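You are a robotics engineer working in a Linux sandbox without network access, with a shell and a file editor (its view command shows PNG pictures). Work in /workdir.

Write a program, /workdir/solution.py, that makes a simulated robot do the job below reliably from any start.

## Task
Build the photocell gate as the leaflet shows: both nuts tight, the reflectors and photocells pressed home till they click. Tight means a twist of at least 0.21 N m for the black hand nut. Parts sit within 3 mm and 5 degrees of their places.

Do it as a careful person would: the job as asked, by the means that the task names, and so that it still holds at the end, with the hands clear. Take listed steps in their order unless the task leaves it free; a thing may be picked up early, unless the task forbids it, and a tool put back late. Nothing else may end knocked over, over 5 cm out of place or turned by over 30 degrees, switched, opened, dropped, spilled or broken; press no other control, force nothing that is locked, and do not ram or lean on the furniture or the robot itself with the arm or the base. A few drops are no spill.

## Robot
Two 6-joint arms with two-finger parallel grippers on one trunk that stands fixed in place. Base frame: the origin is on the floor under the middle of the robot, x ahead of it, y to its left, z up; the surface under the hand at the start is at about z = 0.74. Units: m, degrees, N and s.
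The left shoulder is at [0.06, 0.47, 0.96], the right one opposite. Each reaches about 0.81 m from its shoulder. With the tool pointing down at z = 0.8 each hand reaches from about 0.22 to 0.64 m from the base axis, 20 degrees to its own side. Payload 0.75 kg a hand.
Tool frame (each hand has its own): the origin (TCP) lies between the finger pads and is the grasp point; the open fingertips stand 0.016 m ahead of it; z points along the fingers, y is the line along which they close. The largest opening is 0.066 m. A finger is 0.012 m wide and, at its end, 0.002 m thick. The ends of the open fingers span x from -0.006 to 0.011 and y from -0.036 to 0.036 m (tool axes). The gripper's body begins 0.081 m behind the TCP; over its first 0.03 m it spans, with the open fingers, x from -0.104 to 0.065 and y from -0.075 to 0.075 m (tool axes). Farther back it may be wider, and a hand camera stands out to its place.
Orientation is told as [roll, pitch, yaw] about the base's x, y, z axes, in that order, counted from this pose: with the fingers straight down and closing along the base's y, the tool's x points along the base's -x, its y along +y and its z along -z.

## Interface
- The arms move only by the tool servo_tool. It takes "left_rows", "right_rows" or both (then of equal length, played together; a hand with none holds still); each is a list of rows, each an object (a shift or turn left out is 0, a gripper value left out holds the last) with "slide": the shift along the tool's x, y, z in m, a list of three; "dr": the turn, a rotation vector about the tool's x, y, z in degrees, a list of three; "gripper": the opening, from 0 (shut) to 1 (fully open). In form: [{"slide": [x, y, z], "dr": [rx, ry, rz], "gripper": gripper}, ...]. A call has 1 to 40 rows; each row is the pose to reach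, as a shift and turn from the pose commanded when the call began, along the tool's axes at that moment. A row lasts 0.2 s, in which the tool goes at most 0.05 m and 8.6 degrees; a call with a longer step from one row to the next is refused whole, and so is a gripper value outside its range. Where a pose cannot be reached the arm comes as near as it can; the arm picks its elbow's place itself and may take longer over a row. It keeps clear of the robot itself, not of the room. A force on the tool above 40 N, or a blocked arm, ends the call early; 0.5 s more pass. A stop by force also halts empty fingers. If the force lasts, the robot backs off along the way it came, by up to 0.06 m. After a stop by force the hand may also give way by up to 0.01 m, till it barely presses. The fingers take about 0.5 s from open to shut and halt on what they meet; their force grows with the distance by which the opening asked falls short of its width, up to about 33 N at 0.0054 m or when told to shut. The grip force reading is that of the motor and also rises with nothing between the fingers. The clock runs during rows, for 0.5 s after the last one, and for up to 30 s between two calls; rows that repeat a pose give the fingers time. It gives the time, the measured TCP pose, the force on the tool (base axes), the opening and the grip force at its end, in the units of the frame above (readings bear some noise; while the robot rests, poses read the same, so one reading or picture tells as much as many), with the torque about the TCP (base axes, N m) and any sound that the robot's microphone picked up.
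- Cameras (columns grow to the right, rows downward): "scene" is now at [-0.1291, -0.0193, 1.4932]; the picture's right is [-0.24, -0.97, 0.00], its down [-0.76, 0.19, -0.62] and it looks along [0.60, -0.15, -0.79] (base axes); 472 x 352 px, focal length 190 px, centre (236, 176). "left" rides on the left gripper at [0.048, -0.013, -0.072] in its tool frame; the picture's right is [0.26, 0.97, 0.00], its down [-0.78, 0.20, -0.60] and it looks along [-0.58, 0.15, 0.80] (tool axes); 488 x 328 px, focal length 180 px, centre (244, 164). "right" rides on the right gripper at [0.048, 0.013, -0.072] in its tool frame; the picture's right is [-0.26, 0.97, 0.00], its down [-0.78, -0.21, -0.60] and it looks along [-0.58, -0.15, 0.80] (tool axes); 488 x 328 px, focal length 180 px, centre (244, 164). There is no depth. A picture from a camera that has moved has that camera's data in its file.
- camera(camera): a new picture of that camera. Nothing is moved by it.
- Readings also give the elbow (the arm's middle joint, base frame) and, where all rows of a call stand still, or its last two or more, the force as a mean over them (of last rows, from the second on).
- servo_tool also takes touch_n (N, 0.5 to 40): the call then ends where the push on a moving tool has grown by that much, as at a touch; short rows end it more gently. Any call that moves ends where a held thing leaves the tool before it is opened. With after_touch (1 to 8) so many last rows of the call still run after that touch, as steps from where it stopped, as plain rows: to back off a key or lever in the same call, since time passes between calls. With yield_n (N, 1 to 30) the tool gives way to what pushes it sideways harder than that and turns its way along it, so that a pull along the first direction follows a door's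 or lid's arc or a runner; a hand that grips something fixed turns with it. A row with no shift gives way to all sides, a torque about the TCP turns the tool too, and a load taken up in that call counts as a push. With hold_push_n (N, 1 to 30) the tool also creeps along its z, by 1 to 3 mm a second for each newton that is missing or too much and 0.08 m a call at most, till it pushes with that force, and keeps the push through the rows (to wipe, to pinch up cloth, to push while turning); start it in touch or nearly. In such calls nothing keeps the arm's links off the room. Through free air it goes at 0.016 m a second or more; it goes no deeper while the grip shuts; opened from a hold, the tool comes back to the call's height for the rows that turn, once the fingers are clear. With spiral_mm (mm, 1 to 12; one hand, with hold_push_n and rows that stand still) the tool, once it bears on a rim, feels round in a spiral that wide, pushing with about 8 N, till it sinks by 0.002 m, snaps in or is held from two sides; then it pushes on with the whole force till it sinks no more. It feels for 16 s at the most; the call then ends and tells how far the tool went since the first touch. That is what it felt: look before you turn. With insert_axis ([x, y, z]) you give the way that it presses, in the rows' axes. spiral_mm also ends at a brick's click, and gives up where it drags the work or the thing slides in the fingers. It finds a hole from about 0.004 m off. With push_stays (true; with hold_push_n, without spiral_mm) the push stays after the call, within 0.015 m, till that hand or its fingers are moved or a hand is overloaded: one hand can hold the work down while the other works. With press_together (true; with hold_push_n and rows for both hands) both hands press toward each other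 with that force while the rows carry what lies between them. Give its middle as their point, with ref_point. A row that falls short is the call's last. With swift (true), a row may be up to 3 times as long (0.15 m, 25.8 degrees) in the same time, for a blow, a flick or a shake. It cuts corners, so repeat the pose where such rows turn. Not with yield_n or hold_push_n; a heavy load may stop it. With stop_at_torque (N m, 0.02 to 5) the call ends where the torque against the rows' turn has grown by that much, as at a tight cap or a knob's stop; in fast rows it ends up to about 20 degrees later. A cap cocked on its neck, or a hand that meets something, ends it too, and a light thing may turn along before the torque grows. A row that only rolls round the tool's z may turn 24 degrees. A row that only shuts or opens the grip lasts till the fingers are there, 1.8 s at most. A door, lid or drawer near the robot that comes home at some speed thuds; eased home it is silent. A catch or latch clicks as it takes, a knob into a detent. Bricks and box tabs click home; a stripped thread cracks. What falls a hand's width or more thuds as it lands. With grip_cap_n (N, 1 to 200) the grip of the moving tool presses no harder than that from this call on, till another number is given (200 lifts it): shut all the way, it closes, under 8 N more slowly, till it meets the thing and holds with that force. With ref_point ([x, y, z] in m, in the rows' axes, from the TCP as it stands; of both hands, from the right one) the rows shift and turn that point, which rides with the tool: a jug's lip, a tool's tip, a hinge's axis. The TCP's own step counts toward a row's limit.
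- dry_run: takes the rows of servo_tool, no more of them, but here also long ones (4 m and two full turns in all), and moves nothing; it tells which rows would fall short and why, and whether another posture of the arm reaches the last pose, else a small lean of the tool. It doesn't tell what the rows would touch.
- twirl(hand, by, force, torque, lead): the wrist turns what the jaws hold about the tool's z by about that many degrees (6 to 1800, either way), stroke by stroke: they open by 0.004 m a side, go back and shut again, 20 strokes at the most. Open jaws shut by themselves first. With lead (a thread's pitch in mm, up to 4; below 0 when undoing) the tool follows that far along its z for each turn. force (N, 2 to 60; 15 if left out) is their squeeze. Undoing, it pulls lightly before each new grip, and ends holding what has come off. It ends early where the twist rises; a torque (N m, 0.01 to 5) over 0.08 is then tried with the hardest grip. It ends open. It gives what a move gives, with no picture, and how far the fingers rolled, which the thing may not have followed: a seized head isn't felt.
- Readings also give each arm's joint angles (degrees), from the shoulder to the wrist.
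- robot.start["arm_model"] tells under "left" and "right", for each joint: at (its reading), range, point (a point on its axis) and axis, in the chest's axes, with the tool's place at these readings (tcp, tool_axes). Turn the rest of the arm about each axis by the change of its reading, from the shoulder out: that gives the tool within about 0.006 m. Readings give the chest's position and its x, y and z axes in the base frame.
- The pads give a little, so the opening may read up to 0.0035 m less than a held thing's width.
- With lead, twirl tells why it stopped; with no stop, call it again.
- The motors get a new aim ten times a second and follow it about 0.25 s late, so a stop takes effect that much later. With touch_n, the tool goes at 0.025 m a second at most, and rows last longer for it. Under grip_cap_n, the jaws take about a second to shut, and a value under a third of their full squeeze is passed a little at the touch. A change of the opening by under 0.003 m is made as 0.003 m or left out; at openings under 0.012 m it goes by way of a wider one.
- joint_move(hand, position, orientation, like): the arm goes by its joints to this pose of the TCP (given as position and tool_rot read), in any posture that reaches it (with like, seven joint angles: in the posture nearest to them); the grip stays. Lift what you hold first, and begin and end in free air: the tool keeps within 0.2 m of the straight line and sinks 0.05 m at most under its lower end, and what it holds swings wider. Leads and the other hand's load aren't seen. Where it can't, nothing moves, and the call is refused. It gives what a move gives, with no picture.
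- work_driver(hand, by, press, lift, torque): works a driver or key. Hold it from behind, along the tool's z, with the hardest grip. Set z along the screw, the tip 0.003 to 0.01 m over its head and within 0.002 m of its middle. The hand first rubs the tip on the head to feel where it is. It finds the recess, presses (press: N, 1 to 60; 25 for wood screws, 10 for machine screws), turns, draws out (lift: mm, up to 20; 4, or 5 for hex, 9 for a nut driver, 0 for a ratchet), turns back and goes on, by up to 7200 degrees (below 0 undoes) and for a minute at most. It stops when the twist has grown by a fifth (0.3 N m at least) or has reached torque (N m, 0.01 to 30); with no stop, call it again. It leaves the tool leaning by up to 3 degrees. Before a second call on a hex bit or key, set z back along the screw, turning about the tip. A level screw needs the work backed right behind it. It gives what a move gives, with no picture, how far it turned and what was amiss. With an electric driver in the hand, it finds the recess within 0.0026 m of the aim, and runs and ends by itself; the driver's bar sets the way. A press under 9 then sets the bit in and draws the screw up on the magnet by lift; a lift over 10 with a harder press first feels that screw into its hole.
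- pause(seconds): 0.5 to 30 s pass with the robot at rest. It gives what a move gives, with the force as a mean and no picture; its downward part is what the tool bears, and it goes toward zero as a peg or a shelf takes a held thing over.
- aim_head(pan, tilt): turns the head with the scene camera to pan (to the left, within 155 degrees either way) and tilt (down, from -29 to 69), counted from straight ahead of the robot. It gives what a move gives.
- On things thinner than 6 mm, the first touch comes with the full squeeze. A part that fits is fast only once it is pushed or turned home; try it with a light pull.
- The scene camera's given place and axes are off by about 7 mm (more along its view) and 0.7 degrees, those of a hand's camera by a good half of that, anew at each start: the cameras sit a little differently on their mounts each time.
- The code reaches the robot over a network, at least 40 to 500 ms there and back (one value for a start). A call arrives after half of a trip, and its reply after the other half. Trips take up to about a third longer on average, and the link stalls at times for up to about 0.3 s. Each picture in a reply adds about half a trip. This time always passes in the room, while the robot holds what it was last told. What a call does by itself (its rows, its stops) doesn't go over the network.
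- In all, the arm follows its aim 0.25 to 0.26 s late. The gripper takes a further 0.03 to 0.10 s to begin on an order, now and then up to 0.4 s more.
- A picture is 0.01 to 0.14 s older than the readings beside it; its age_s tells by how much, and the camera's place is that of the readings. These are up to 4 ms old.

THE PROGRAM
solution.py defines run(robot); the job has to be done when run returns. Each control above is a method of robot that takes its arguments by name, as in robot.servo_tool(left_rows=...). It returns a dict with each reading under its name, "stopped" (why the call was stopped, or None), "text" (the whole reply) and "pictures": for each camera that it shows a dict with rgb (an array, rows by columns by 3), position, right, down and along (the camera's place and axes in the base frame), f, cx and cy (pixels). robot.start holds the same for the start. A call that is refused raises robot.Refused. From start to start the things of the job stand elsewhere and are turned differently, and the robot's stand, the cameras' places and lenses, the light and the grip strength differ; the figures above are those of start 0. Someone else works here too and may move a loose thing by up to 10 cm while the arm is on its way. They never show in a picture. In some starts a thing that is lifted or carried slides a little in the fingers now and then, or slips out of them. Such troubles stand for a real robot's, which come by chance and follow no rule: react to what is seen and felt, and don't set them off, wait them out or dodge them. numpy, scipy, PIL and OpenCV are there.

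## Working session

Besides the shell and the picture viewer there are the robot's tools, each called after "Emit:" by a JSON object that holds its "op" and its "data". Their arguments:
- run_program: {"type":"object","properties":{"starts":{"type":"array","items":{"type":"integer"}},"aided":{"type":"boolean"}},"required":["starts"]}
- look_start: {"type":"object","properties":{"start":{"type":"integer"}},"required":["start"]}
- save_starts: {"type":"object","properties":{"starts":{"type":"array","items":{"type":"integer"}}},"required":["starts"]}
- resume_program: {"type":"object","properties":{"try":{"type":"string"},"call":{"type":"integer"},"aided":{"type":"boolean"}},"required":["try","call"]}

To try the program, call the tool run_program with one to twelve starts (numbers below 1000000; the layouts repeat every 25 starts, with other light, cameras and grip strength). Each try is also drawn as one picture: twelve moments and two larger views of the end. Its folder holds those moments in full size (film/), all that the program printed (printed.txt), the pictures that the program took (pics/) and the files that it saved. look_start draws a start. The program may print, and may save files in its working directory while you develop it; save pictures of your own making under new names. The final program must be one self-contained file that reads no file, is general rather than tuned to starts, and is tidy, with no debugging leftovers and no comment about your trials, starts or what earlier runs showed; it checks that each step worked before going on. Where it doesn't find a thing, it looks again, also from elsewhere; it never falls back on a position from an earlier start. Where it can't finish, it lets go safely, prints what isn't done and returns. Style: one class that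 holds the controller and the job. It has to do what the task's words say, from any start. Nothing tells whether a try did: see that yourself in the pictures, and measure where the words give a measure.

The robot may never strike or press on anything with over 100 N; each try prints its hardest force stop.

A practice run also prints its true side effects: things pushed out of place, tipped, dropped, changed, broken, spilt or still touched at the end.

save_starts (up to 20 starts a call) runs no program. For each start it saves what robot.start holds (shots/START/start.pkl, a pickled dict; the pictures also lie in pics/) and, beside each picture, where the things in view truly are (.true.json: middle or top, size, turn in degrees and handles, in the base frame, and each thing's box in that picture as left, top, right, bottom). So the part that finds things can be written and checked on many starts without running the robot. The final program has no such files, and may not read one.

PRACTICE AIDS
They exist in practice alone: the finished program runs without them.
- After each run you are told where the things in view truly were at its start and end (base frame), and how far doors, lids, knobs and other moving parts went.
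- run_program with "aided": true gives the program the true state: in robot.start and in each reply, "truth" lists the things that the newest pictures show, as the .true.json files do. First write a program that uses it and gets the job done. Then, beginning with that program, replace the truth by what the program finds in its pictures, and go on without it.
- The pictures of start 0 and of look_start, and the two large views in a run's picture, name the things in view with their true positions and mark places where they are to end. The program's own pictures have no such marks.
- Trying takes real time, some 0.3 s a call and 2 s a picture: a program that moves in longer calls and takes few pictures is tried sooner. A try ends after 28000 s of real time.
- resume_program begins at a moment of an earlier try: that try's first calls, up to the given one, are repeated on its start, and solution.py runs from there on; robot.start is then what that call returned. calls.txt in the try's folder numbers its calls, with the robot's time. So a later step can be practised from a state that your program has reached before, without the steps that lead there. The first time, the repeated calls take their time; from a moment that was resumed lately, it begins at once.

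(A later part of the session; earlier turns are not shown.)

```bash
cd /workdir && cat src/f_job.py
```

```text
    # ------------------------------------------------------------ finding things

    def peek(self, hand, point, swing=0):
        """Looks at a point with a hand's camera. Tells whether the hand could get there."""
        for distance, lean in grid((0.3, 0.36), range(0, 60, 5)):
            tool = turn(Z, heading(point - SHOULDER[hand]) + swing) @ turn(Y, -lean) @ DOWN
            tool = frame(point - apply(tool, CAMERA[hand][:3, 3] + distance * unit(Z - X / 3))) @ tool
            if tool[2, 3] > 0.915 and self.reaches(hand, tool) and self.room(gripper(hand, WIDEST), tool, self.obstacles()) > 0.02:
                self.travel(hand, tool, WIDEST)
                self.look(hand)
                return True
        return False

    def overview(self, pan=0):
        for hand in HANDS:
            self.park(hand)
        self.call("aim_head", pan=pan, tilt=50)
        self.look("scene")

    def survey(self):
        """A first look at everything, which also calibrates the arms against each other."""
        self.overview()
        for hand, side in (("right", -1), ("left", 1)):
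            for base in self.all_of("base"):
                self.peek(hand, self.middle(base))
            for point in TABLE_POINTS[:4]:
                self.peek(hand, point * [1, side, 1])

    def search(self):
        """Looks around, first where something was last seen, until every part is found."""
        lost = self.last_seen[:-3:-1]
        table = [point * [1, side, 1] for point in TABLE_POINTS for side in (1, -1)]
        for swing in (0, 65, -65):
            doubtful = [self.middle(thing) for thing in self.things if thing.trust < 1 and thing.kind in HANDLING]
            for point in doubtful + lost + [None] + table:
                if not self.missing():
                    break
                if point is None:
                    self.overview(swing / 4)
                else:
                    any(self.peek(hand, point, swing) for hand in (HANDS if point[1] > -0.02 else HANDS[::-1]))
        self.not_found = self.missing()

    # ------------------------------------------------------------ handling parts

    def confirm(self, hand, thing, planned):
        """Looks at a thing that is about to be gripped. Raises Setback if it is not as planned."""
        self.look(hand)
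        if not (self.knows(thing) and self.fits(thing.fit)):
            thing.trust = min(thing.trust, 0)
            raise Setback(f"the {thing.kind} is not where it was")
        change = untwist(inverse(planned) @ self.pose(thing))
        if norm(change[:3]) > 0.012 or norm(change[3:]) > 10 * DEG:
            raise Setback(f"the {thing.kind} does not lie as it seemed to")

    def take_hold(self, hand, thing, grasp):
        """Comes down on a thing and closes the fingers on it."""
        width, opening, planned = HANDLING[thing.kind].width, HANDLING[thing.kind].opening, self.pose(thing)
        self.travel(hand, lifted(planned @ grasp, HOVER), WIDEST)
        self.confirm(hand, thing, planned)
        if self.room(gripper(hand, opening), self.pose(thing) @ grasp, self.obstacles(thing)) < -4 * MM:
            raise Setback(f"something is in the way of the {thing.kind}")
        if norm((self.pose(thing) @ grasp - self.tool(hand))[:2, 3]) > 4.5 * MM:
            self.settle(hand, lifted(self.pose(thing) @ grasp, HOVER), PAD, 3 * MM)
        self.glide(hand, lifted(self.pose(thing) @ grasp, 0.018), opening=opening)
        self.confirm(hand, thing, planned)
        self.glide(hand, self.pose(thing) @ grasp)
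        self.settle(hand, self.pose(thing) @ grasp, PAD, 1.2 * MM)
        local = inverse(self.tool(hand)) @ self.pose(thing)
        if not -5 < self.grip(hand, 0) - width < 4:
            self.grip(hand, opening)
            self.glide(hand, lifted(self.tool(hand), HOVER))
            self.loosen(thing, doubts(4, 0, 0, 5))
            self.look(hand)
            raise Setback(f"the fingers did not close well on the {thing.kind}")
        # The pads centre the thing and square it up; along them it stays as it was.
        error = untwist(frame(-PAD) @ local @ grasp @ frame(PAD)) * [1, 0, 1, 0, 1, 0]
        local = frame(PAD) @ twist(error) @ frame(-PAD) @ inverse(squared(thing.kind, grasp))
        self.attach(thing, hand, local, GRIP_DOUBT)

    def inspect_load(self, hand):
        """Looks how the held thing sits in the fingers now, and tells whether that was seen. Raises Setback if it is gone."""
        for _ in range(2):
            self.check_load(hand)
            self.look(hand)
            if self.fits(self.held(hand).fit):
                return True
        return False

    def pick(self, hand, thing, grasp):
        rise = self.rise(thing)
        self.take_hold(hand, thing, grasp)
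        self.lifted_kinds.add(thing.kind)
        self.glide(hand, lifted(self.tool(hand), rise))
        self.inspect_load(hand)

    def let_go(self, hand, parent, local, spread, rise=HOVER):
        """Opens the fingers on a thing that now stands by itself, rises, and looks at it."""
        thing = self.held(hand)
        self.grip(hand, HANDLING[thing.kind].opening)
        self.attach(thing, parent, local, spread)
        self.glide(hand, lifted(self.tool(hand), rise), 10 * MM)
        self.grip(hand, WIDEST)
        self.look(hand)
        thing.trust = 2 * self.fits(thing.fit)

    def put_down(self, hand, pose):
        thing = self.held(hand)
        self.travel(hand, lifted(pose @ inverse(thing.local), 0.018))
        self.inspect_load(hand)
        if self.room(thing.shape, pose, self.obstacles()) < 2 * MM:
            raise Setback(f"the place for the {thing.kind} is taken")
        self.glide(hand, lifted(pose @ inverse(thing.local), -1.5 * MM), 4 * MM)
        self.check_load(hand)
        if norm((self.pose(thing) - pose)[:3, 3]) > 0.015:
            raise Setback(f"the {thing.kind} does not get down to the table")
        rest = self.rested(thing.kind, self.pose(thing))
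        self.let_go(hand, None, rest, resting_doubts(rest, 2))

    def set_aside(self, hand):
        """Puts down what a hand holds, wherever there is room."""
        thing = self.held(hand)
        if thing:
            obstacles = self.obstacles()
            spots = self.free_spots(thing, obstacles + self.site())
            pose = self.put_down_pose(hand, thing, inverse(thing.local), spots, obstacles)[1]
            if pose is None:
                raise Setback(f"there is no room to put down the {thing.kind}")
            self.put_down(hand, pose)

    def move(self, thing, keep_out=None):
        """Takes a loose thing to a better place. Tells whether there was a way to."""
        plan = self.plan_move(thing, keep_out or self.site())
        if plan:
            hand, grasp, pose = plan
            self.pick(hand, thing, grasp)
            self.put_down(hand, pose)
        return bool(plan)

    def tow(self, thing, trouble):
        """Slides a long thing to where it gives less trouble, or first moves a part that is in its way."""
        plan = self.plan_tow(thing, trouble)
        if not plan:
            return False
        hand, grasp, poses, in_way = plan
        if in_way:
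            swept = [(thing.shape, pose, 0.02) for pose in poses] + [(gripper(hand, WIDEST), pose @ grasp, 0) for pose in poses]
            site = [(MODELS["gate"], poses[-1], 0)] if thing is self.base else self.site()
            return any(self.move(other, swept + site) for other in in_way)
        self.take_hold(hand, thing, grasp)
        lag = np.zeros(3)
        try:
            for pose in poses[1:] + [poses[-1]] * 2:
                goal = pose @ grasp
                self.follow(hand, line(frame(lag) @ self.tool(hand), frame(lag) @ goal, 0.01))
                lag = lag + 0.8 * (goal - self.tool(hand))[:3, 3] * [1, 1, 0]
                lag *= min(1, 0.055 / norm(lag))
                self.check_load(hand)
            self.follow(hand, line(frame(0.5 * lag) @ self.tool(hand), self.tool(hand), 0.01))
        finally:
            if self.held(hand):
                self.let_go(hand, None, self.rested(thing.kind, self.pose(thing)), doubts(4, 0.3, 0.1, 4))
        return True

    def rake(self, bar):
        """Draws a bar that no hand can grip nearer, with open fingers. Tells whether there was a way to."""
        plan, planned = self.plan_rake(bar), bar.local
        if not plan:
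            return False
        hand, start, end = plan
        self.travel(hand, lifted(start, HOVER), WIDEST)
        self.confirm(hand, bar, planned)
        change = bar.local @ inverse(planned)
        self.glide(hand, lifted(change @ start, 0.015))
        self.settle(hand, lifted(change @ start, 0.015), PAD, 2 * MM)
        for pose in (start, end, lifted(end, HOVER)):
            self.glide(hand, change @ pose)
        self.forget(bar)
        self.search()
        return True

    def bring_near(self, thing):
        """Makes a part easier for the left hand to take. Tells whether anything could be done."""
        far_bar = thing.kind == "bar" and thing.parent is None and self.bar_trouble(thing.local) > 2.5
        if far_bar and (self.tow(thing, self.bar_trouble) or self.rake(thing)):
            return True
        near = [other for other in self.things if self.is_loose(other) and norm(self.middle(other) - self.middle(thing)) < 0.12]
        near.sort(key=lambda other: norm(self.middle(other) - self.middle(thing)))
        return self.move(thing) or any(self.move(other, self.site() + [(thing.shape, self.pose(thing), 0.05)])
                                       for other in near if other is not thing)

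    def fetch(self, kind, place):
        """Gets a part of a kind into the left hand, gripped so that it can be fitted at a place."""
        for _ in range(8):
            parts = sorted((thing for thing in self.all_of(kind) if thing.seat is None and thing.trust > 0),
                           key=lambda thing: (thing.parent is not self.base, thing.trust < 2, norm(self.middle(thing)[:2] - HANDOVER)))
            for thing in parts:
                found = self.fitting_grasp(thing, self.pose(thing), place)
                if found:
                    self.pick("left", thing, found[1])
                    return thing
            if not any(self.bring_near(thing) for thing in parts):
                break
        self.not_found = []
        raise Setback(f"no {kind} can be got hold of")

    # ------------------------------------------------------------ fitting parts

    def touch_pose(self, thing, place, entry):
        return self.entries(thing.kind, place)[entry] @ inverse(thing.local) @ frame(X * AIM_OFF.get(thing.kind, 0))

    def confirm_base(self, planned):
        """Raises Setback if the last picture speaks against the base, with what is built on it, being near a planned pose."""
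        shown = [other.fit for other in self.things if other.fit and (other is self.base or other.seat is not None)]
        if sum(fit.size for fit in shown) > 20 and not any(map(self.fits, shown)):
            self.base.trust = min(self.base.trust, 0)
        if self.base.trust < 1 or norm((self.base.local - planned)[:3, 3]) > 0.02:
            raise Setback("the base is not where it was")

    def bring(self, thing, place):
        """Carries the held part to above its place, and tells in which of its like poses it is to go on."""
        found, planned = self.best_entry(thing.kind, place, inverse(thing.local)), self.base.local
        if not found:
            raise Setback(f"there is no room to fit the {thing.kind}")
        height, aside = 0.045 if thing.kind == "block" else 0.018, LOOK_FROM.get(thing.kind, (0, 0, 0))
        self.travel("left", lifted(self.touch_pose(thing, place, found[1]), height) @ frame(aside))
        self.inspect_load("left")
        self.confirm_base(planned)
        if thing.kind in LOOK_FROM:
            self.glide("left", lifted(self.touch_pose(thing, place, found[1]), height - 7 * MM))
        return found[1]

    def line_up(self, thing, place, entry, shift):
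        """Holds the part just above where it goes on, shifted sideways. Gives the tool's pose at first touch."""
        touch = frame(shift) @ self.touch_pose(thing, place, entry)
        self.glide("left", lifted(touch, 5 * MM), 4 * MM)
        for _ in range(3):
            before, planned = touch @ inverse(self.tool("left")), self.base.local
            if not self.inspect_load("left"):
                raise Setback(f"it is not clear how the {thing.kind} sits in the fingers")
            self.confirm_base(planned)
            touch = frame(shift) @ self.touch_pose(thing, place, entry)
            change = norm(apply(touch @ inverse(self.tool("left")) - before, self.middle(thing)))
            self.settle("left", lifted(touch, 4 * MM), thing.local[:3, 3], 0.7 * MM)
            if change < 1.5 * MM:
                break
        return touch

    def sunk(self, thing, touch):
        """How far the held part is below where it first touches."""
        return apply(touch - self.tool("left"), thing.local[:3, 3])[2]

    def feel_in(self, thing, touch):
        """Lowers the held part step by step, with a small circling push where it sticks. Tells whether it has sunk in."""
        around, enough = np.arange(16) * np.pi / 4, HANDLING[thing.kind].sure * MM
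        # A photocell would swing in the fingers under such a push.
        widths = [] if thing.kind == "photocell" else [4 * MM, 2 * MM]
        self.glide("left", lifted(touch, -1.5 * MM), 2.5 * MM)
        while self.sunk(thing, touch) < enough:
            before = self.sunk(thing, touch)
            self.glide("left", lifted(touch, -before - 3.5 * MM), 2.5 * MM)
            self.check_load("left")
            if self.sunk(thing, touch) < min(before + 1.5 * MM, enough):
                if not widths:
                    return False
                circle = widths.pop() * np.c_[np.cos(around), np.sin(around)]
                self.bear("left", thing.local[:3, 3], [12], np.r_[circle, np.zeros((2, 2))])
        return True

    def press_home(self, thing, touch):
        """Takes a part that has found its way down to its seat. Tells whether it got there, with a click if it has one."""
        depth, foot = HANDLING[thing.kind].depth * MM, thing.local[:3, 3]
        if thing.kind == "nut":
            return True
        # A block is let drop the last bit, or its post would meet the palm.
        rest = depth - self.sunk(thing, touch) - 4 * MM * (thing.kind == "block")
        self.glide("left", frame(apply(self.tool("left") - touch, foot) - Z * rest) @ touch, 4 * MM)
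        self.check_load("left")
        if thing.kind == "block":
            return self.sunk(thing, touch) > depth - 0.012
        for force in (12, 20, 27, 33) if thing.kind in CLICKING else (12,):
            self.bear("left", foot, [force - 4, force, force])
            if self.clicked() or self.sunk(thing, touch) > depth + 0.015:
                break
        self.bear("left", foot, [force / 2, 0])
        self.check_load("left")
        # A post that sticks halfway rights itself and drops once it is let go.
        enough = depth / 2 if thing.kind == "post" else depth - 4 * MM
        return self.clicked() if thing.kind in CLICKING else self.sunk(thing, touch) > enough

    def clicked(self):
        return "snap" in self.sounds or "click" in self.sounds

    def insert(self, thing, place):
        """Puts the held part on at its place and lets it go there."""
        entry, seat, patience = self.bring(thing, place), seat_pose(thing.kind, place), len(SHIFTS)
        for shift in SHIFTS:
            touch = self.line_up(thing, place, entry, self.base.local[:3, :2] @ shift)
            if not self.best_entry(thing.kind, place, inverse(thing.local)):
                raise Setback(f"the {thing.kind} has slid too far in the fingers")
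            entered = self.feel_in(thing, touch)
            if entered and self.press_home(thing, touch):
                break
            self.glide("left", lifted(self.tool("left"), self.sunk(thing, touch) + 0.01), 4 * MM)
            self.loosen(self.base, doubts(0.7, 0, 0, 0.4))
            patience -= 6 if entered else 1
            if patience <= 0:
                raise Setback(f"the {thing.kind} does not go on")
        if thing.kind == "nut":
            self.roll("left", -STROKE - self.aim["left"][5], stop_at_torque=0.15)
            seat = lifted(seat, 7 * MM)
        self.let_go("left", self.base, seat, doubts(0.7, 3, 1.5, 2), HOVER + 0.085 * (thing.kind == "block"))

    def sits(self, thing, seat):
        """Tells whether a part that was left at its seat has clicked, or else is seen to sit there."""
        if thing.kind in CLICKING:
            return self.clicked()
        error = untwist(inverse(seat) @ thing.local)
        home = error[2] < 2.5 * MM and norm(error[:2]) < 3 * MM and norm(error[3:]) < 4.5 * DEG
        return self.knows(thing) and self.fits(thing.fit) and (home or thing.kind == "nut")

    def accept(self, thing, place):
        """Enters a part that was left at its place as fitted. In doubt it is looked at from other sides."""
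        seat = seat_pose(thing.kind, place)
        for swing in (0, 50, -50):
            if self.knows(thing) and not self.sits(thing, seat):
                self.loosen(thing, doubts(0.5, 2, 1, 1))
                self.peek("left", self.middle(thing), swing)
        if not self.sits(thing, seat):
            raise Setback(f"the {thing.kind} does not sit well")
        if thing.kind == "nut":
            self.attach(thing, self.base, lifted(seat, (thing.local - seat)[2, 3]), doubts(0.6, 2, 0.3, 1))
        else:
            self.attach(thing, self.base, seat, doubts(0.6, 0.4, 0.4, 1))
        thing.seat, thing.trust = place, 3

    def look_at_seat(self, kind, place):
        """Sees whether a part that was lost above its place has fallen into it."""
        seat = self.base.local @ seat_pose(kind, place)
        if norm((self.tool("left") - seat)[:2, 3]) < 0.1:
            self.glide("left", self.raised("left", self.tool("left"), self.tool("left")[2, 3] + HANDLING[kind].depth * MM + HOVER))
            self.grip("left", WIDEST)
            thing = self.add(kind, self.base, lifted(seat_pose(kind, place), 3 * MM), doubts(0.7, 4, 1.5, 2))
            self.look("left")
            if self.fits(thing.fit) and thing.fit.match > 0.7:
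                self.accept(thing, place)
            else:
                self.forget(thing)

    def wind_up(self, degrees):
        """Lifts the open fingers clear of the bar and turns the wrist back to an angle."""
        self.glide("left", lifted(self.tool("left"), 0.014))
        self.roll("left", degrees - self.aim["left"][5])

    def reach_round(self, nut, point):
        """Lowers the open fingers round a nut on its stud, with a point of the tool on its axis."""
        for _ in range(2):
            self.loosen(nut, doubts(0.2, 1.2, 0, 0))
            self.look("left")
            if self.fits(nut.fit):
                break
        else:
            self.forget(nut)
            raise Setback("the nut is not on its stud")
        middle = np.r_[self.middle(nut)[:2], self.base.local[2, 3] + (HANDLING["nut"].seat + 12) * MM]
        goal = frame(middle) @ turn(Z, heading(self.tool("left")[:3, 1]) - 90) @ DOWN @ frame(-point)
        if norm((goal - self.tool("left"))[:2, 3]) > 6 * MM:
            self.glide("left", lifted(goal, 0.02))
        self.glide("left", goal)
        self.settle("left", goal, point, 1.2 * MM)

    def twist_felt(self, degrees):
        """Turns the wrist on a little, and tells the twist that it then bears."""
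        self.roll("left", -degrees)
        return self.reading["left_torque"][2]

    def tighten(self, nut):
        """Turns a seated nut on in small steps with the full grip. Gives the most twist beyond the wrist's friction."""
        self.wind_up(90)
        friction = np.mean([self.twist_felt(6) for _ in range(5)])
        self.reach_round(nut, PAD)
        self.grip("left", 0)
        twists, most = [0, 0], 0
        while most < TWIST and len(twists) < 28 and self.opening("left") / MM > HANDLING["nut"].width - 4.5:
            twists.append(self.twist_felt(2 if twists[-1] > 0.1 else 5) - friction)
            most = max(most, np.mean(twists[-3:]))
        self.grip("left", WIDEST)
        return most

    def screw_down(self, nut):
        """Runs a nut down its stud stroke by stroke, with a light grip, and then tightens it."""
        above = frame(self.middle(nut) + Z * HOVER) @ turn(Z, heading(self.middle(nut) - SHOULDER["left"])) @ DOWN
        if norm((above - self.tool("left"))[:3, 3]) > 0.03:
            self.travel("left", above, WIDEST)
        stops = 0
        for _ in range(16):
            self.wind_up(STROKE)
            self.reach_round(nut, PAD * Z)
            self.grip("left", 0, LIGHT_GRIP)
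            stops = 0 if self.roll("left", -2 * STROKE, stop_at_torque=0.09) else stops + 1
            self.grip("left", WIDEST)
            seated = stops and nut.local[2, 3] / MM < HANDLING["nut"].seat + 1 + 1.5 * stops
            tight = seated and self.tighten(nut) > LEAST_TWIST
            if tight:
                break
        self.glide("left", lifted(self.tool("left"), HOVER), 10 * MM)
        if not tight:
            raise Setback("the nut does not get tight")

    # ------------------------------------------------------------ the job

    def place_base(self):
        """Slides the base toward where it is best built on. Tells whether that is done."""
        return self.base_trouble(self.base.local) < 1.5 or not self.tow(self.base, self.base_trouble)

    def clear_site(self):
        """Moves a part that the growing gate would hem in. Tells whether none is left."""
        for thing in filter(self.is_loose, self.things):
            distance, obstacles = self.room(thing.shape, thing.local, self.site()), self.obstacles(thing) + self.site()
            if norm(self.middle(thing) - self.middle(self.base)) < 0.3 and thing.kind != "reflector" and (distance < 0.012 or not any(
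                    cost < 6 for hand in HANDS for cost, _ in islice(
                        self.picks(hand, thing, thing.local, grasp_set(thing.kind, "move"), obstacles), 1))):
                if self.move(thing):
                    return False
        return True

    def prepare(self):
        """Makes the site ready to build on; the base is only slid while it is bare of posts. Tells whether that is done."""
        return (self.fitted("post", POST_PLACES[0]) or self.place_base()) and self.clear_site()

    def fit(self, kind, place):
        """One step of the leaflet."""
        try:
            if not self.fitted(kind, place):
                thing, self.sounds = self.fetch(kind, place), ""
                self.insert(thing, place)
                self.accept(thing, place)
            if kind == "nut":
                self.screw_down(self.fitted(kind, place))
        except Setback:
            if kind in self.missing() and not self.held("left"):
                self.look_at_seat(kind, place)
            raise
        return True

    def attempt(self, step, *arguments):
        """Repeats a step until it tells that it is done; before each go the hands are emptied and lost parts found."""
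        patience = 12
        while patience > 0:
            patience -= 1
            try:
                for hand in HANDS:
                    self.set_aside(hand)
                if self.missing() not in ([], self.not_found):
                    self.search()
                if step(*arguments):
                    return True
            except (Setback, ValueError) as setback:
                print("Setback:", setback)
                patience -= 2
        return False

    def build(self):
        """Does the job, and crosses off each step that is done."""
        with suppress(Setback):
            self.survey()
        rounds = 0
        while self.steps and rounds < 3:
            self.attempt(self.prepare)
            if self.attempt(self.fit, *self.steps[0]):
                self.steps, rounds = self.steps[1:], 0
            else:
                rounds += 1

    def finish(self):
        """Leaves the hands empty and clear of the work, and tells how far the job has got."""
        for hand in HANDS:
            for _ in range(3):
                with suppress(Setback):
                    self.set_aside(hand)
                    self.park(hand)
        for kind, place in self.steps:
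            print(f"Not done: the {kind} at {place} mm from the middle of the base.")
        if not self.steps:
            print("The gate is built.")


def run(robot):
    builder = GateBuilder(robot)
    try:
        builder.build()
    finally:
        builder.finish()
```

```bash
cd /workdir && cat src/a_geometry.py src/d_motion.py
```

```text
"""Builds the photocell gate of the leaflet with two soft arms and their cameras.

One Kalman filter holds the arms' calibration and the poses of all things; every picture updates it by fitting
the edges of part models. The base is slid to where the left arm can work on it from straight above, parts out of
that arm's reach are passed over the table, and each part is fitted and checked in the leaflet's order.
Lengths are in metres and angles in degrees, except that part drawings are in millimetres and twists use radians.
"""
from contextlib import suppress
from functools import lru_cache
from heapq import heapify, heappop, heappush
from itertools import islice
from types import SimpleNamespace as Record

import cv2
import numpy as np
from scipy.spatial import ConvexHull, cKDTree
from scipy.spatial.transform import Rotation

MM = 1e-3
TABLE = 0.74
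X, Y, Z = np.eye(3)


# ---------------------------------------------------------------- poses

def frame(place=(0, 0, 0), axes=np.eye(3)):
    pose = np.eye(4)
    pose[:3, :3], pose[:3, 3] = axes, place
    return pose


def twist(vector):
    return frame(vector[:3], cv2.Rodrigues(np.array(vector[3:], float))[0])


def untwist(pose):
    return np.r_[pose[:3, 3], Rotation.from_matrix(pose[:3, :3]).as_rotvec()]


def turn(axis, degrees):
    return frame(axes=cv2.Rodrigues(axis * np.radians(degrees))[0])


def inverse(pose):
    return frame(-pose[:3, 3] @ pose[:3, :3], pose[:3, :3].T)


def apply(pose, points):
    return np.asarray(points) @ pose[:3, :3].T + pose[:3, 3]


def adjoint(pose):
    axes = pose[:3, :3]
    return np.block([[axes, np.cross(pose[:3, 3], axes.T).T], [np.zeros((3, 3)), axes]])


def norm(vectors):
    return np.linalg.norm(vectors, axis=-1)


def unit(vectors):
    return vectors / (norm(vectors)[..., None] + 1e-12)


def angle(a, b):
    return np.degrees(np.arccos(np.clip(unit(a) @ unit(b), -1, 1)))


def heading(vector):
    return np.degrees(np.arctan2(vector[1], vector[0]))


def wrap(degrees, period=360):
    return (degrees + period / 2) % period - period / 2


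def grid(*ranges):
    return np.stack(np.meshgrid(*ranges, indexing="ij"), -1).reshape(-1, len(ranges))


def line(start, end, step=5 * MM):
    """Poses from start (left out) to end on a straight line."""
    change = untwist(inverse(start) @ end)
    count = int(max(norm(change[:3]) / step, norm(change[3:]) / 0.08)) + 1
    return [start @ twist(change * (k + 1) / count) for k in range(count)]


def lifted(pose, height):
    return frame(Z * height) @ pose


def aligned(pose, point, direction):
    """A pose turned about a point so that its axis nearest to a direction lies along it."""
    axes = np.vstack([pose[:3, :3].T, -pose[:3, :3].T])
    axis = axes[(axes @ direction).argmax()]
    return frame(point) @ turn(unit(np.cross(axis, direction)), angle(axis, direction)) @ frame(-point) @ pose


# ---------------------------------------------------------------- the arms

HANDS = ("left", "right")
DOWN = turn(Y, 180)
SHOULDER = {"left": np.array([0.06, 0.47, 0.96]), "right": np.array([0.06, -0.47, 0.96])}
JOINT_SIGN = {"left": np.array([-1, 1, 1, -1, 1, -1]), "right": np.ones(6)}
UPPER_ARM, FOREARM, WRIST = np.array([0.05955, 0, 0.3]), 0.3, 0.1997
JOINT_LOW, JOINT_HIGH = np.array([-100, -40, 22, -120, 8, -170]), np.array([100, 70, 160, 120, 122, 170])
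CAMERA = {hand: frame([0.048, 0.013 * side, -0.072], Rotation.from_matrix(np.transpose(
    [[-0.2565 * side, 0.9665, 0], [-0.7752, -0.2057 * side, -0.5973], [-0.5773, -0.1532 * side, 0.802]])).as_matrix())
    for hand, side in zip(HANDS, (-1, 1))}


def arm_links(hand, joints):
    """Frames of the upper arm, the forearm, the wrist's housing and the tool."""
    q = joints * JOINT_SIGN[hand]
    upper = frame(SHOULDER[hand]) @ turn(Z, q[0]) @ turn(Y, q[1])
    fore = upper @ frame(UPPER_ARM) @ turn(Y, q[2])
    wrist = fore @ frame(Z * FOREARM) @ turn(Z, q[3])
    return upper, fore, wrist, wrist @ turn(Y, q[4]) @ turn(Z, q[5]) @ frame(Z * WRIST)


def forward(hand, joints):
    return arm_links(hand, joints)[-1]


def backward(hand, pose):
    """Joint angles for a tool pose, with the elbow up; the arm is fully stretched if the pose is too far."""
    wrist = pose[:3, 3] - pose[:3, 2] * WRIST - SHOULDER[hand]
    upper, span, bend = norm(UPPER_ARM), norm(wrist), np.degrees(np.arctan2(UPPER_ARM[0], UPPER_ARM[2]))
    at_shoulder, at_elbow = np.degrees(np.arccos(np.clip(
        [(upper ** 2 + span ** 2 - FOREARM ** 2) / (2 * upper * span),
         (upper ** 2 + FOREARM ** 2 - span ** 2) / (2 * upper * FOREARM)], -1, 1)))
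    q = [heading(wrist), angle(wrist, Z) - at_shoulder - bend, 180 - at_elbow + bend]
    rest = (turn(Z, q[0]) @ turn(Y, q[1] + q[2]))[:3, :3].T @ pose[:3, :3]
    q += [heading(rest[:, 2]), angle(rest[:, 2], Z), heading([-rest[2, 0], rest[2, 1]])]
    return np.array(q) * JOINT_SIGN[hand]


def calibrated(hand, joints, errors):
    """True tool pose, given the errors of the joints (6), the arm's mount (6) and the tool (6 lasting, 6 local)."""
    mount = frame(SHOULDER[hand]) @ twist(errors[6:12]) @ frame(-SHOULDER[hand])
    return mount @ forward(hand, joints + np.degrees(errors[:6])) @ twist(errors[12:18] + errors[18:])


    # ------------------------------------------------------------ moving

    def call(self, control, **arguments):
        try:
            self.reading = {**self.reading, **getattr(self.robot, control)(**arguments)}
        except self.robot.Refused as refusal:
            raise Setback(f"{control} was refused: {refusal}") from refusal
        self.sounds += self.reading["text"].lower()

    def joints_for(self, hand, pose, rounds=3):
        """Joint readings at which the tool truly has a pose."""
        joints = backward(hand, pose)
        for _ in range(rounds):
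            joints = backward(hand, forward(hand, joints) @ inverse(calibrated(hand, joints, self.errors[hand])) @ pose)
        return joints

    def reaches(self, hand, pose, spare=1.0):
        if norm(pose[:3, 3] - pose[:3, 2] * WRIST - SHOULDER[hand]) > 0.61:
            return False
        joints = self.joints_for(hand, pose, 1)
        return bool(np.all(joints > JOINT_LOW + spare * JOINT_SPARE) and np.all(joints < JOINT_HIGH - spare * JOINT_SPARE))

    def held(self, hand):
        return next((thing for thing in self.things if thing.parent == hand), None)

    def obstacles(self, *left_out):
        return SURROUNDINGS + [(thing.shape, self.pose(thing), 0.008 * (thing.kind == "leaflet")) for thing in self.things
                               if thing.parent not in HANDS and not any(thing is other for other in left_out)]

    @staticmethod
    def room(shape, pose, obstacles):
        return min((gap(shape, pose, other, at) - margin for other, at, margin in obstacles), default=FAR)

    def command(self, hand, steps, opening=None, **options):
        """Commands a series of joint angles. Tells whether the arm got through unstopped."""
        rows = []
        for before, after in zip([self.aim[hand]] + steps, steps):
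            change = untwist(inverse(forward(hand, before)) @ forward(hand, after))
            count = int(max(norm(change[:3]) / 0.03, norm(change[3:]) / 0.13, np.abs(after - before).max() / 8.2)) + 1
            rows += [before + (after - before) * (k + 1) / count for k in range(count)]
        grip = {} if opening is None else {"gripper": min(opening / WIDEST, 1)}
        for first in range(0, len(rows), 40):
            batch, start = rows[first:first + 40], inverse(forward(hand, self.aim[hand]))
            changes = [untwist(start @ forward(hand, joints)) for joints in batch]
            self.call("servo_tool", **options, **{hand + "_rows": [
                dict(slide=change[:3].tolist(), dr=np.degrees(change[3:]).tolist(), **grip) for change in changes]})
            if self.reading["stopped"] or "out of reach" in self.reading["text"]:
                # The robot now commands the pose at which it stopped, which can only be guessed.
                lead = np.minimum(SAG + FRICTION, 0) if self.reading["stopped"] else SAG
                self.aim[hand], self.aim_known[hand] = self.joints(hand) + lead, False
                return False
            self.aim[hand] = batch[-1]
        return True

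    def follow(self, hand, poses, opening=None, **options):
        """Moves the tool through true poses, with each joint's command ahead by its friction."""
        steps, before = [], self.joints(hand)
        lead = np.clip(self.aim[hand] - before - SAG, -FRICTION, FRICTION)
        for pose in poses:
            joints = self.joints_for(hand, pose, 2)
            lead = np.clip(lead + 4 * (joints - before), -FRICTION, FRICTION)
            steps.append(np.clip(joints + SAG + lead, JOINT_LOW, JOINT_HIGH))
            before = joints
        return self.command(hand, steps, opening, **options)

    def glide(self, hand, goal, step=6 * MM, opening=None, **options):
        """Moves the tool on a straight line and slows down at its end."""
        start = self.tool(hand)
        poses = line(start, goal, step)
        return self.follow(hand, poses[:-1] + line(([start] + poses)[-2], goal, step / 2.5), opening, **options)

    def swings(self, hand, point):
        """For a degree of each joint: how far a point of the tool goes, and how far the tool turns about the upright."""
        joints, columns = self.joints(hand), []
        for step in np.eye(6) / 2:
            before, after = (calibrated(hand, joints + side * step, self.errors[hand]) for side in (-1, 1))
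            columns.append(np.r_[apply(after, point) - apply(before, point), untwist(after @ inverse(before))[5]])
        return np.transpose(columns)

    def nudges(self, hand, point, shifts):
        """Turns of the wrist's light joints that shift a point of the tool sideways."""
        return np.array(shifts) @ np.pad(np.linalg.pinv(self.swings(hand, point)[[0, 1, 3], 3:])[:, :2].T, ((0, 0), (3, 0)))

    def bear(self, hand, point, forces, shifts=((0, 0),)):
        """Bears down with a point of the tool, by the give of the joints: a series of forces, and shifts sideways."""
        yields = -np.outer(forces, self.swings(hand, point)[2]) / DEG / STIFFNESS
        return self.command(hand, list(self.joints(hand) + SAG + yields + self.nudges(hand, point, shifts)))

    def settle(self, hand, goal, point, tolerance):
        """Brings a point of the tool to where it is in the goal pose. The last bit is left to the wrist."""
        for _ in range(5):
            joints, miss = self.joints(hand), apply(goal, point) - apply(self.tool(hand), point)
            near = abs(miss[2]) < 2.5 * MM and norm(untwist(inverse(goal) @ self.tool(hand))[3:]) < 1.2 * DEG
            if near and norm(miss[:2]) < tolerance:
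                return
            change = self.joints_for(hand, goal) - joints
            if near and norm(miss[:2]) < 2.5 * MM:
                change = 0.8 * self.nudges(hand, point, miss[:2])
            lead, way = self.aim[hand] - joints - SAG, np.sign(change)
            target = joints + SAG + np.where(np.abs(change) > LEAST_STEP, change + way * np.maximum(way * lead, FRICTION), 0.5 * lead)
            if not self.command(hand, list(np.linspace(self.aim[hand], target, 4)[1:]) + [target]):
                return

    def grip(self, hand, opening, force=FULL_GRIP):
        """Sets the opening (millimetres; 0 grips) and tells what it has become."""
        self.command(hand, [self.aim[hand]] * (3 if force == FULL_GRIP else 6), opening, grip_cap_n=force)
        return self.opening(hand) / MM

    def roll(self, hand, degrees, **options):
        """Turns the wrist's last joint alone; below zero is clockwise."""
        return self.command(hand, [self.aim[hand] + np.eye(6)[5] * degrees] * 2, **options)

    def find_aim(self, hand):
        """In free air: makes the commanded pose a known one again."""
        if not self.aim_known[hand]:
            joints = np.clip(self.joints(hand) + SAG, JOINT_LOW + 1, JOINT_HIGH - 1)
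            pose = forward(hand, joints) @ DOWN
            with suppress(Setback):
                self.call("joint_move", hand=hand, position=pose[:3, 3].tolist(),
                          orientation=Rotation.from_matrix(pose[:3, :3]).as_euler("xyz", degrees=True).tolist())
                self.aim[hand], self.aim_known[hand] = joints, True

    def raised(self, hand, pose, height):
        """A pose lifted to a height, and drawn toward the shoulder as far as the arm's reach asks for."""
        pose = lifted(pose, max(height - pose[2, 3], 0))
        for _ in range(12):
            if self.reaches(hand, pose, 0.5):
                break
            pose = frame(unit((SHOULDER[hand] - pose[:3, 3] + pose[:3, 2] * WRIST) * [1, 1, 0]) * 0.01) @ pose
        return pose

    def route(self, hand, goal):
        """The lowest way to a pose on which the hand and its load keep clear of everything."""
        start, load, obstacles = self.tool(hand), self.held(hand), self.obstacles()
        shapes = [(gripper(hand, round(self.opening(hand) / MM) if load else WIDEST), np.eye(4))]
        shapes += [(load.shape, load.local)] if load else []

        def free(pose):
            return min(min(self.room(shape, pose @ local, obstacles), over_table(shape, pose @ local)) for shape, local in shapes)

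        ends, best = [(pose, free(pose) - 2 * MM) for pose in (start, goal)], (-np.inf, None)
        for height in np.r_[0, max(start[2, 3], goal[2, 3]) + np.arange(0, 0.26, 0.025)]:
            first, last = self.raised(hand, start, height), self.raised(hand, goal, height)
            a, b = self.joints_for(hand, first), self.joints_for(hand, last)
            count = int(max(norm(first[:3, 3] - last[:3, 3]) / 0.022, np.abs(a - b).max() / 7)) + 2
            middle = [calibrated(hand, joints, self.errors[hand]) for joints in np.linspace(a, b, count)]
            poses, spare = line(start, first, 0.015) + middle + [last] + line(last, goal, 0.012), np.inf
            for pose in poses:
                wanted = min([0.018] + [least + 0.15 * norm((pose - end)[:2, 3]) for end, least in ends])
                spare = min(spare, free(pose) - wanted)
                if spare < best[0]:
                    break
            if spare > best[0]:
                best = (spare, poses)
            if spare >= 0:
                break
        return best[1]

    def travel(self, hand, goal, opening=None):
        """Takes a hand through free air to a pose, with the other arm out of its way."""
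        other = HANDS[hand == "left"]
        if goal is not PARK[hand]:
            self.park(other)
        for _ in range(3):
            self.find_aim(hand)
            if self.follow(hand, self.route(hand, goal), opening):
                break
            self.check_load(hand)
            self.glide(hand, self.raised(hand, self.tool(hand), self.tool(hand)[2, 3] + 0.04))
        self.check_load(hand)

    def park(self, hand):
        if norm(self.tool(hand)[:3, 3] - PARK[hand][:3, 3]) > 0.05:
            self.travel(hand, PARK[hand], None if self.held(hand) else WIDEST)

    def check_load(self, hand):
        """Raises Setback if the fingers have lost what they held."""
        load = self.held(hand)
        for _ in range(5):
            if not load or self.reading[hand + "_grasp_force"] > 5 and self.opening(hand) / MM > 0.6 * HANDLING[load.kind].width:
                return
            if self.grip(hand, 0) < 0.6 * HANDLING[load.kind].width:
                break
        self.forget(load)
        raise Setback(f"the {load.kind} slipped out of the fingers")
```

```bash
cd /workdir && cat src/z_dev.py && cat sm.sh && cat src/b_parts.py src/b_models.py
```

```text
# ---------------------------------------------------------------- development harness
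import os,pickle,time,traceback
np.set_printoptions(linewidth=220,suppress=True,precision=1)
NAME={'gate base':'base','gate post':'post','guide block':'block','cross bar':'bar','black hand nut':'nut','barrel photocell':'photocell','reflector':'reflector','leaflet':'leaflet'}
LOG=None
def log(*a):
    global LOG
    LOG=LOG or open('log.txt','w');print(*a,file=LOG,flush=True)
class Tap:
    def __init__(s,robot): s.r=robot;s.Refused=robot.Refused;s.start=robot.start;s.n=0;s.most=1500;s.log=open('replies.pkl','wb');s.truth=[];pickle.dump(('start',{},robot.start),s.log)
    def __getattr__(s,name):
        def f(**k):
            if s.n>s.most: raise Enough()
            s.n+=1;r=getattr(s.r,name)(**k);pickle.dump((name,k,r),s.log);s.log.flush()
            if name=='camera': s.truth=r.get('truth',[]);s.rgb=r['pictures'][k['camera']]['rgb']
            else:
                x=[l for l in r['text'].split('\n') if not (l.startswith('stops so far') and 'stopped' not in r['text']) and not l.startswith(('time','left_','right_','chest','head pan','left joints','right joints','truth'))]
                if x: log(f'  [{s.n}] {name}:',' | '.join(x)[:400])
            return r
        return f
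def slim(g):
    d={k:v for k,v in g.__dict__.items() if k not in('robot','survey')};sh=[t.shape for t in g.things]
    for t in g.things: t.shape=None
    b=pickle.dumps(d)
    for t,x in zip(g.things,sh): t.shape=x
    return b
_init=Setback.__init__
def _noted(s,*a): _init(s,*a);log('SETBACK',*a)
Setback.__init__=_noted
def draw(g,view,rgb,scale=2):
    m=cv2.resize(rgb[...,::-1],None,fx=scale,fy=scale,interpolation=cv2.INTER_CUBIC);L=[]
    for t,pose,e in g.outlines(view,g.things):
        col=(255,255,0) if g.fits(t.fit) else (255,0,255)
        for u in e.pixels: cv2.circle(m,tuple(int(round(((a+.5)*scale-.5)*16)) for a in u),8,col,-1,cv2.LINE_AA,4)
        L.append((e.pixels.mean(0)*scale,t))
    flip=view.camera!='scene'
    if flip: m=m[::-1,::-1].copy()
    for u,t in L:
        if flip: u=np.array(m.shape[1::-1])-u
        if t.fit: cv2.putText(m,f'{t.kind[:3]} {t.fit.match*100:.0f} {t.fit.fill*100:.0f}',(int(u[0])+8,int(u[1])+25),0,.4,(0,255,255),1,cv2.LINE_AA)
    cv2.putText(m,f'{g.robot.n} {view.camera}',(5,20),0,.6,(0,255,255),2)
    return m
def P(p): return '(%.0f,%.0f,%.0f y%.0f t%.0f)'%(*p[:3,3]*1e3,heading(p[:3,0]),angle(p[:3,2],Z))
class Dev(GateBuilder):
    def say(s,*a): log(f'[{s.robot.n} {s.reading["time"]:.0f}s]',*a)
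    def look(s,camera):
        os.makedirs('states',exist_ok=True);open(f'states/{s.robot.n+1}.pkl','wb').write(slim(s));v=super().look(camera);open(f'states/{s.robot.n}a.pkl','wb').write(slim(s));os.makedirs('seen',exist_ok=True);cv2.imwrite(f'seen/{s.robot.n:04d}.jpg',draw(s,v,s.robot.rgb));return v
    def true(s,kind,near):
        "true foot of the thing of a kind nearest to a point, in the true base's frame"
        T=s.robot.truth;b=[t for t in T if t['name']=='gate base'];c=[t for t in T if NAME[t['name']]==kind]
        if not b or not c: return ''
        t=min(c,key=lambda t:norm(np.array(t['centre'])-near));yaw=b[0]['yaw']+180*(abs(wrap(b[0]['yaw']-heading(s.base.local[:3,0])))>90)
        return f"TRUE {apply(inverse(frame([*b[0]['centre'][:2],TABLE])@turn(Z,yaw)),t['centre'])*1e3} tilt {t['tilt']} yaw {wrap(t['yaw']-yaw,90):.0f}"
    def est(s,t):
        p=inverse(s.pose(s.base))@s.pose(t);return f"{t.kind} est {apply(p,t.shape.middle)*1e3} z-axis {p[:2,2]/DEG} yaw {wrap(heading(p[:3,0]),90):.1f}"+(f' fit {t.fit.match:.2f} {t.fit.fill:.2f} {t.fit.share:.2f} ' if t.fit else ' unseen ')+s.true(t.kind,s.middle(t))
    def pick(s,hand,thing,grasp):
        s.say('pick',hand,thing.kind,P(s.pose(thing)),'lean %.0f'%angle((s.pose(thing)@grasp)[:3,2],-Z));super().pick(hand,thing,grasp)
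        s.say('  holds %.1f'%(s.opening(hand)*1e3),'in hand off',untwist(frame(-PAD)@thing.local@grasp@frame(PAD))/np.repeat([MM,DEG],3),thing.fit and '%.2f %.2f'%(thing.fit.match,thing.fit.fill))
    def put_down(s,hand,pose):
        t=s.held(hand);super().put_down(hand,pose);s.say('  put at',P(pose),'now',P(s.pose(t)),t.fit and '%.2f %.2f'%(t.fit.match,t.fit.fill))
    def plan_tow(s,thing,trouble):
        p=super().plan_tow(thing,trouble);s.say('tow',thing.kind,P(thing.local),'%.1f'%trouble(thing.local),p and (p[0],P(p[2][-1]),[t.kind for t in p[3]]));return p
    def settle(s,hand,goal,point,tol):
        n=s.robot.n;m0=apply(goal,point)-apply(s.tool(hand),point);r=super().settle(hand,goal,point,tol)
        if tol<1e-3 or s.robot.n-n>3: s.say('    settle',s.robot.n-n,m0*1e3,'->',(apply(goal,point)-apply(s.tool(hand),point))*1e3)
        return r
    def command(s,hand,steps,opening=None,**o):
        q0=s.joints(hand);a0=s.aim[hand];r=super().command(hand,steps,opening,**o)
        with open('moves.pkl','ab') as f: pickle.dump((s.robot.n,hand,q0,a0,np.array(steps),s.joints(hand),s.reading[hand+'_ft_force'],s.reading[hand+'_torque'],s.aim_known[hand],getattr(s.held(hand),'kind',None)),f)
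        return r
    def bear(s,hand,point,forces,shifts=((0,0),)):
        p0=apply(s.tool(hand),point);r=super().bear(hand,point,forces,shifts);t=s.held(hand)
        s.say('    bear',forces[-1],'w %.0f'%(np.ptp(np.array(shifts)[:,0])*500),'moved',(apply(s.tool(hand),point)-p0)*1e3,'foot',apply(inverse(s.pose(s.base))@s.tool(hand),point)*1e3,s.reading[hand+'_ft_force']);return r
    def fit(s,kind,place):
        s.call('pause',seconds=.5);s.checkpoint(f'{kind}{place}_{s.robot.n}');r=super().fit(kind,place);s.say('DONE',kind,place);return r
    def line_up(s,thing,place,entry,shift):
        r=super().line_up(thing,place,entry,shift);s.say('  lined up',shift[:2]*1e3,s.est(thing));return r
    def feel_in(s,thing,touch):
        r=super().feel_in(thing,touch);s.say('  feel_in',r,'sunk %.1f'%(s.sunk(thing,touch)*1e3));return r
    def press_home(s,thing,touch):
        r=super().press_home(thing,touch);s.say('  press_home',r,'sunk %.1f'%(s.sunk(thing,touch)*1e3));return r
    def accept(s,thing,place):
        s.say('  accept?',s.est(thing));super().accept(thing,place)
    def reach_round(s,nut,point):
        super().reach_round(nut,point);s.say('  round',s.est(nut))
    def twist_felt(s,d):
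        r=super().twist_felt(d);s.tw=getattr(s,'tw',[])+[(r,round(s.opening('left')*1e3,1))];return r
    def tighten(s,nut):
        s.tw=[];r=super().tighten(nut);s.say('  TIGHT %.2f'%r,s.tw,'grip',s.reading['left_grasp_force']);return r
    def search(s):
        s.say('search',s.missing());super().search();s.say('searched',s.missing(),s.stock())
    def survey(s):
        r=super().survey();s.say('survey',s.missing(),s.stock());return r
    def stock(s): return ' '.join(f'{t.kind[:3]}{P(s.pose(t))}t{t.trust}' for t in s.things if t.seat is None and t.kind not in FIXED)
    def inspect_load(s,hand):
        t=s.held(hand);a=t.local;n=s.robot.n;r=super().inspect_load(hand);d=untwist(frame(-PAD)@t.local@inverse(a)@frame(PAD))/np.repeat([MM,DEG],3)
        if norm(d[:3])>1.5 or norm(d[3:])>2.5 or s.robot.n-n>1: s.say('  SLID',t.kind,d,s.robot.n-n,t.fit and '%.2f %.2f'%(t.fit.match,t.fit.fill))
        return r
    def checkpoint(s,name):
        pickle.dump((s.robot.n,pickle.loads(slim(s))),open(f'ck_{name}.pkl','wb'));s.say('checkpoint',name)
def restore(robot):
    import glob
    for f in sorted(glob.glob('/workdir/runs/*/ck_*.pkl'))[::-1]:
        n,d=pickle.load(open(f,'rb'))
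        if 'last_seen' in d and abs(d['reading']['time']-robot.start['time'])<.3 and norm(np.subtract(d['reading']['left_position'],robot.start['left_position']))<1e-3:
            g=Dev.__new__(Dev);g.__dict__=d;g.robot=Tap(robot);g.robot.n=n;print('restored',f);g.steps=d.get('steps') or [x for x in STEPS if not g.fitted(*x)]
            for t in g.things: t.shape=MODELS['empty stand' if t.kind=='stand' else t.kind]
            return g
def begin(robot):
    cv2.setNumThreads(1)
    return restore(robot) if robot.start['time']>1 else Dev(Tap(robot))
class Enough(BaseException): pass
def carry_on(g):
    try:
        g.build();g.finish();g.say('LEFT',g.steps);print('LEFT',g.steps,g.robot.n,'calls','cpu %.0f'%time.process_time())
    except Enough: print('CUT OFF',g.steps)
    except Exception: traceback.print_exc(file=__import__('sys').stdout)
def run(robot):
    g=begin(robot)
    if robot.start['time']>1: g.survey=lambda:None
    carry_on(g)
for d in runs/$1_*; do f=$d/log.txt; echo "== ${d#runs/} lined $(grep -c 'lined up' $f) feelF $(grep -c 'feel_in False' $f) pressF $(grep -c 'press_home False' $f) slid $(grep -c SLID $f) search $(grep -c '] search ' $f) tight $(grep -o 'TIGHT [0-9.-]*' $f | cut -c7- | tr '\n' ' ') rounds $(grep -c ' round ' $f)"; grep "thud\|crack" $f | cut -c1-200; done; python3 ev.py $(cd runs; ls -d $1_*) | grep -v "^=="
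POST_PLACES, PEG_PLACES, STAND_PLACES = (-108, 108), (-52, 0, 52), (-26, 26)
BLOCK_OUTLINE = np.array([[14, 14], [40, 6], [40, -6], [14, -14]])
POST = [(stack(box(1, 1), (0, 12), (4.5, 15), (113, 15), (114, 13)), GREY),
        (stack(disc(1, corners=12), (114, 8), (141, 8), (143.5, 6.3)), CHROME)]
STAND = [(prism(box(113, 32), 0, 4), BLACK)] + [(prism(box(23, 23, x), 4, 14), BLACK) for x in STAND_PLACES]
MODELS = {
    "base": model([(prism(box(270, 79.6), 0.5, 11.5), BLUE_OR_BLACK)]
                  + [(prism(box(30, 30, x), 11.5, 37), GREY) for x in POST_PLACES]
                  + [(prism(disc(7, x, corners=12), 11.5, 19.5), CHROME) for x in PEG_PLACES],
                  [(box(18, 18, x), 37) for x in POST_PLACES]
                  + [(disc(8, x, y, 12), 12) for x in POST_PLACES for y in (-28, 28)]),
    "reflector": model([(prism(disc(29.7), 0.7, 13.9), RED)], rounded=True),
    "post": model(POST),
    "block": model([(prism(np.vstack([BLOCK_OUTLINE, -BLOCK_OUTLINE]), 0, 30), GREEN)], [(box(16.8, 16.8), 30)]),
    "bar": model([(prism(box(252, 31.8), 0.5, 14.5), GREY)],
                 [(disc(8.6, x, corners=12), 14.5) for x in POST_PLACES] + [(disc(18.3, x), 14.5) for x in PEG_PLACES]),
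    "nut": model([(prism(disc(30.8), 0.8, 15.6), BLACK)], [(disc(13.7), 17)]),
    "photocell": model([(prism(disc(16.7), 0.5, 19.5), ORANGE_OR_PINK), (prism(disc(17.8), 19.5, 64), CHROME),
                        (prism(disc(25), 40, 44), VAGUE), (prism(disc(12.5), 64, 72), CHROME),
                        (stack(disc(1), (72, 15.5), (79.7, 15.5), (85, 12.8)), CHROME)]),
    "rack": model([(prism(box(160, 36), 0, 43), BLACK), (prism(box(198, 24), 0, 3.5), BLACK)],
                  [(disc(20, x), 43) for x in PEG_PLACES]),
    "stand": model(STAND + [(points + [x, 0, 5], colour) for points, colour in POST for x in STAND_PLACES]),
    "empty stand": model(STAND),
    "gate": model([(prism(box(270, 80), 0, 68), BLUE), (prism(box(252, 32), 68, 160), GREY)], step=6 * MM),
    "leaflet": model([([[x, y, z] for x in (-210, 210) for y, z in ((0, 1), (133, 265), (134, 264), (1, 0))], GREY)], step=8 * MM),
}
# What the hands must keep clear of wherever the things are: the robot's own trunk and the wall beside the table.
WALL = 0.63
SURROUNDINGS = [(model([(corners, GREY)], step=0.05), np.eye(4), 0) for corners in (
    prism(box(200, 1200, 83), 700, 862), prism(box(900, 100, 500, WALL / MM + 50), 700, 1400))]
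FINGER_SOLIDS = [np.array([[8.8, 0, 16.3], [-1.2, 0, 16.1], [8.8, 1, 16.3], [-1.2, 1, 16.1], [20.3, 5, -40], [20.8, 24, -39],
                           [-21, 0, -52], [-19, 25, -58], [20.3, 6, -60], [20.3, 25, -60]]),
                 np.array([[x, y, z] for y in (5, 26) for x, z in
                           ((21, -38), (26, -43.5), (28, -49.5), (26, -56.5), (21, -85), (-26, -85), (-22, -52))])]
FINGER = model([(points, BLACK) for points in FINGER_SOLIDS])
FINGER_CORNERS = np.array([[8.4, 0.63, 17.7], [-1.24, 0.02, 16.09], [20.72, 28.04, -43.75], [-24.53, 6.52, -48.38]]) * MM
WIDEST, FINGERTIP_RANGE = 66, 0.11


@lru_cache(None)
def gripper(hand, opening):
    """A hand's model for an opening in millimetres: fingers, camera, rail, wrist and the bracket behind it."""
    fingers = [(points + [0, opening / 2, 0]) * [1, side, 1] for points in FINGER_SOLIDS for side in (1, -1)]
    camera = [[x, y * np.sign(CAMERA[hand][1, 3]), z] for y in (2, 27)
              for x, z in ((52, -67), (66, -80), (56, -95), (20, -105), (20, -90), (40, -77))]
    body = [prism(box(48, 152), -108, -81), prism(box(64, 64), -235, -108), prism(box(85, 52, -62), -150, -103)]
    return model([(points, BLACK) for points in fingers + [camera] + body], step=6 * MM)


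# ---------------------------------------------------------------- part models

# Colours that a solid may have; one that is VAGUE only hides and blocks, as its edges are not known well.
RED, ORANGE, ORANGE_OR_PINK, GREEN, BLUE, BLUE_OR_BLACK, GREY, BLACK, CHROME, VAGUE = range(10)
FAR = 0.04


def box(length, width, x=0, y=0):
    return np.array([[1, 1], [-1, 1], [-1, -1], [1, -1]]) * [length / 2, width / 2] + [x, y]


def disc(diameter, x=0, y=0, corners=24):
    around = np.arange(corners) * 2 * np.pi / corners
    return np.c_[np.cos(around), np.sin(around)] * diameter / 2 + [x, y]


def stack(outline, *levels):
    """Corners of a solid from an outline and pairs of height and scale."""
    return np.vstack([np.c_[outline * scale, np.full(len(outline), height)] for height, scale in levels])


def prism(outline, bottom, top):
    return stack(outline, (bottom, 1), (top, 1))


def model(solids, rims=(), step=2 * MM, rounded=False):
    """Edge samples and bounding planes of convex solids [(corners, colour)] with round or square marks on top."""
    samples, planes, corners = [], [], []

    def edge(start, end, face, other_face, crease, colour):
        length = norm(end - start)
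        count = max(1, round(length / step + 0.013))
        samples.extend(np.r_[start + (end - start) * (k + 0.5) / count, unit(end - start), face, other_face,
                             length / count, crease, colour] for k in range(count))

    for points, colour in solids:
        hull = ConvexHull(np.array(points) * MM)
        planes.append(np.unique(hull.equations.round(7), axis=0))
        corners.append(hull.points)
        for facet, neighbours in enumerate(hull.neighbors):
            for k, other in enumerate(neighbours):
                a, b = hull.equations[[facet, other], :3]
                if other > facet and a @ b < 0.9999 and colour != VAGUE:
                    edge(*hull.points[np.delete(hull.simplices[facet], k)], a, b, a @ b < 0.75 and not rounded, colour)
    for outline, height in rims:
        points = np.c_[outline, np.full(len(outline), height)] * MM
        for start, end in zip(points, np.roll(points, -1, 0)):
            edge(start, end, Z, np.cross(Z, unit(end - start)), 2, CHROME)
    samples = np.array(samples)
    points = np.vstack(corners)
    middles = np.array([c.mean(0) for c in corners])
    probes = np.vstack([points, samples[:, :3]])
    return Record(points=samples[:, :3], along=samples[:, 3:6], face=samples[:, 6:9], other_face=samples[:, 9:12],
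                  length=samples[:, 12], crease=samples[:, 13], colour=samples[:, 14].astype(int),
                  planes=np.array([np.resize(faces, (max(map(len, planes)), 4)) for faces in planes]),
                  corners=corners, colours=[colour for _, colour in solids], middles=middles,
                  radii=np.array([norm(c - m).max() for c, m in zip(corners, middles)]),
                  middle=(points.min(0) + points.max(0)) / 2, half=np.ptp(points, axis=0) / 2,
                  radius=norm(np.ptp(points, axis=0)) / 2, hull=points[ConvexHull(points).vertices],
                  probes=probes[np.unique(np.round(probes / (6 * MM)), axis=0, return_index=True)[1]])


def gap(shape, pose, other, other_pose):
    """Roughly the distance between two models, up to FAR; below zero where they overlap."""
    least, between = FAR, inverse(other_pose) @ pose
    if norm(apply(between, shape.middle) - other.middle) < shape.radius + other.radius + FAR:
        for solid, points in ((other, apply(between, shape.probes)), (shape, apply(inverse(between), other.probes))):
            points = points[np.all(np.abs(points - solid.middle) < solid.half + FAR, 1)]
            if len(points):
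                least = min(least, (solid.planes[..., :3] @ points.T + solid.planes[..., 3:]).max(1).min())
    return least


def over_table(shape, pose):
    return apply(pose, shape.hull)[:, 2].min() - TABLE
```

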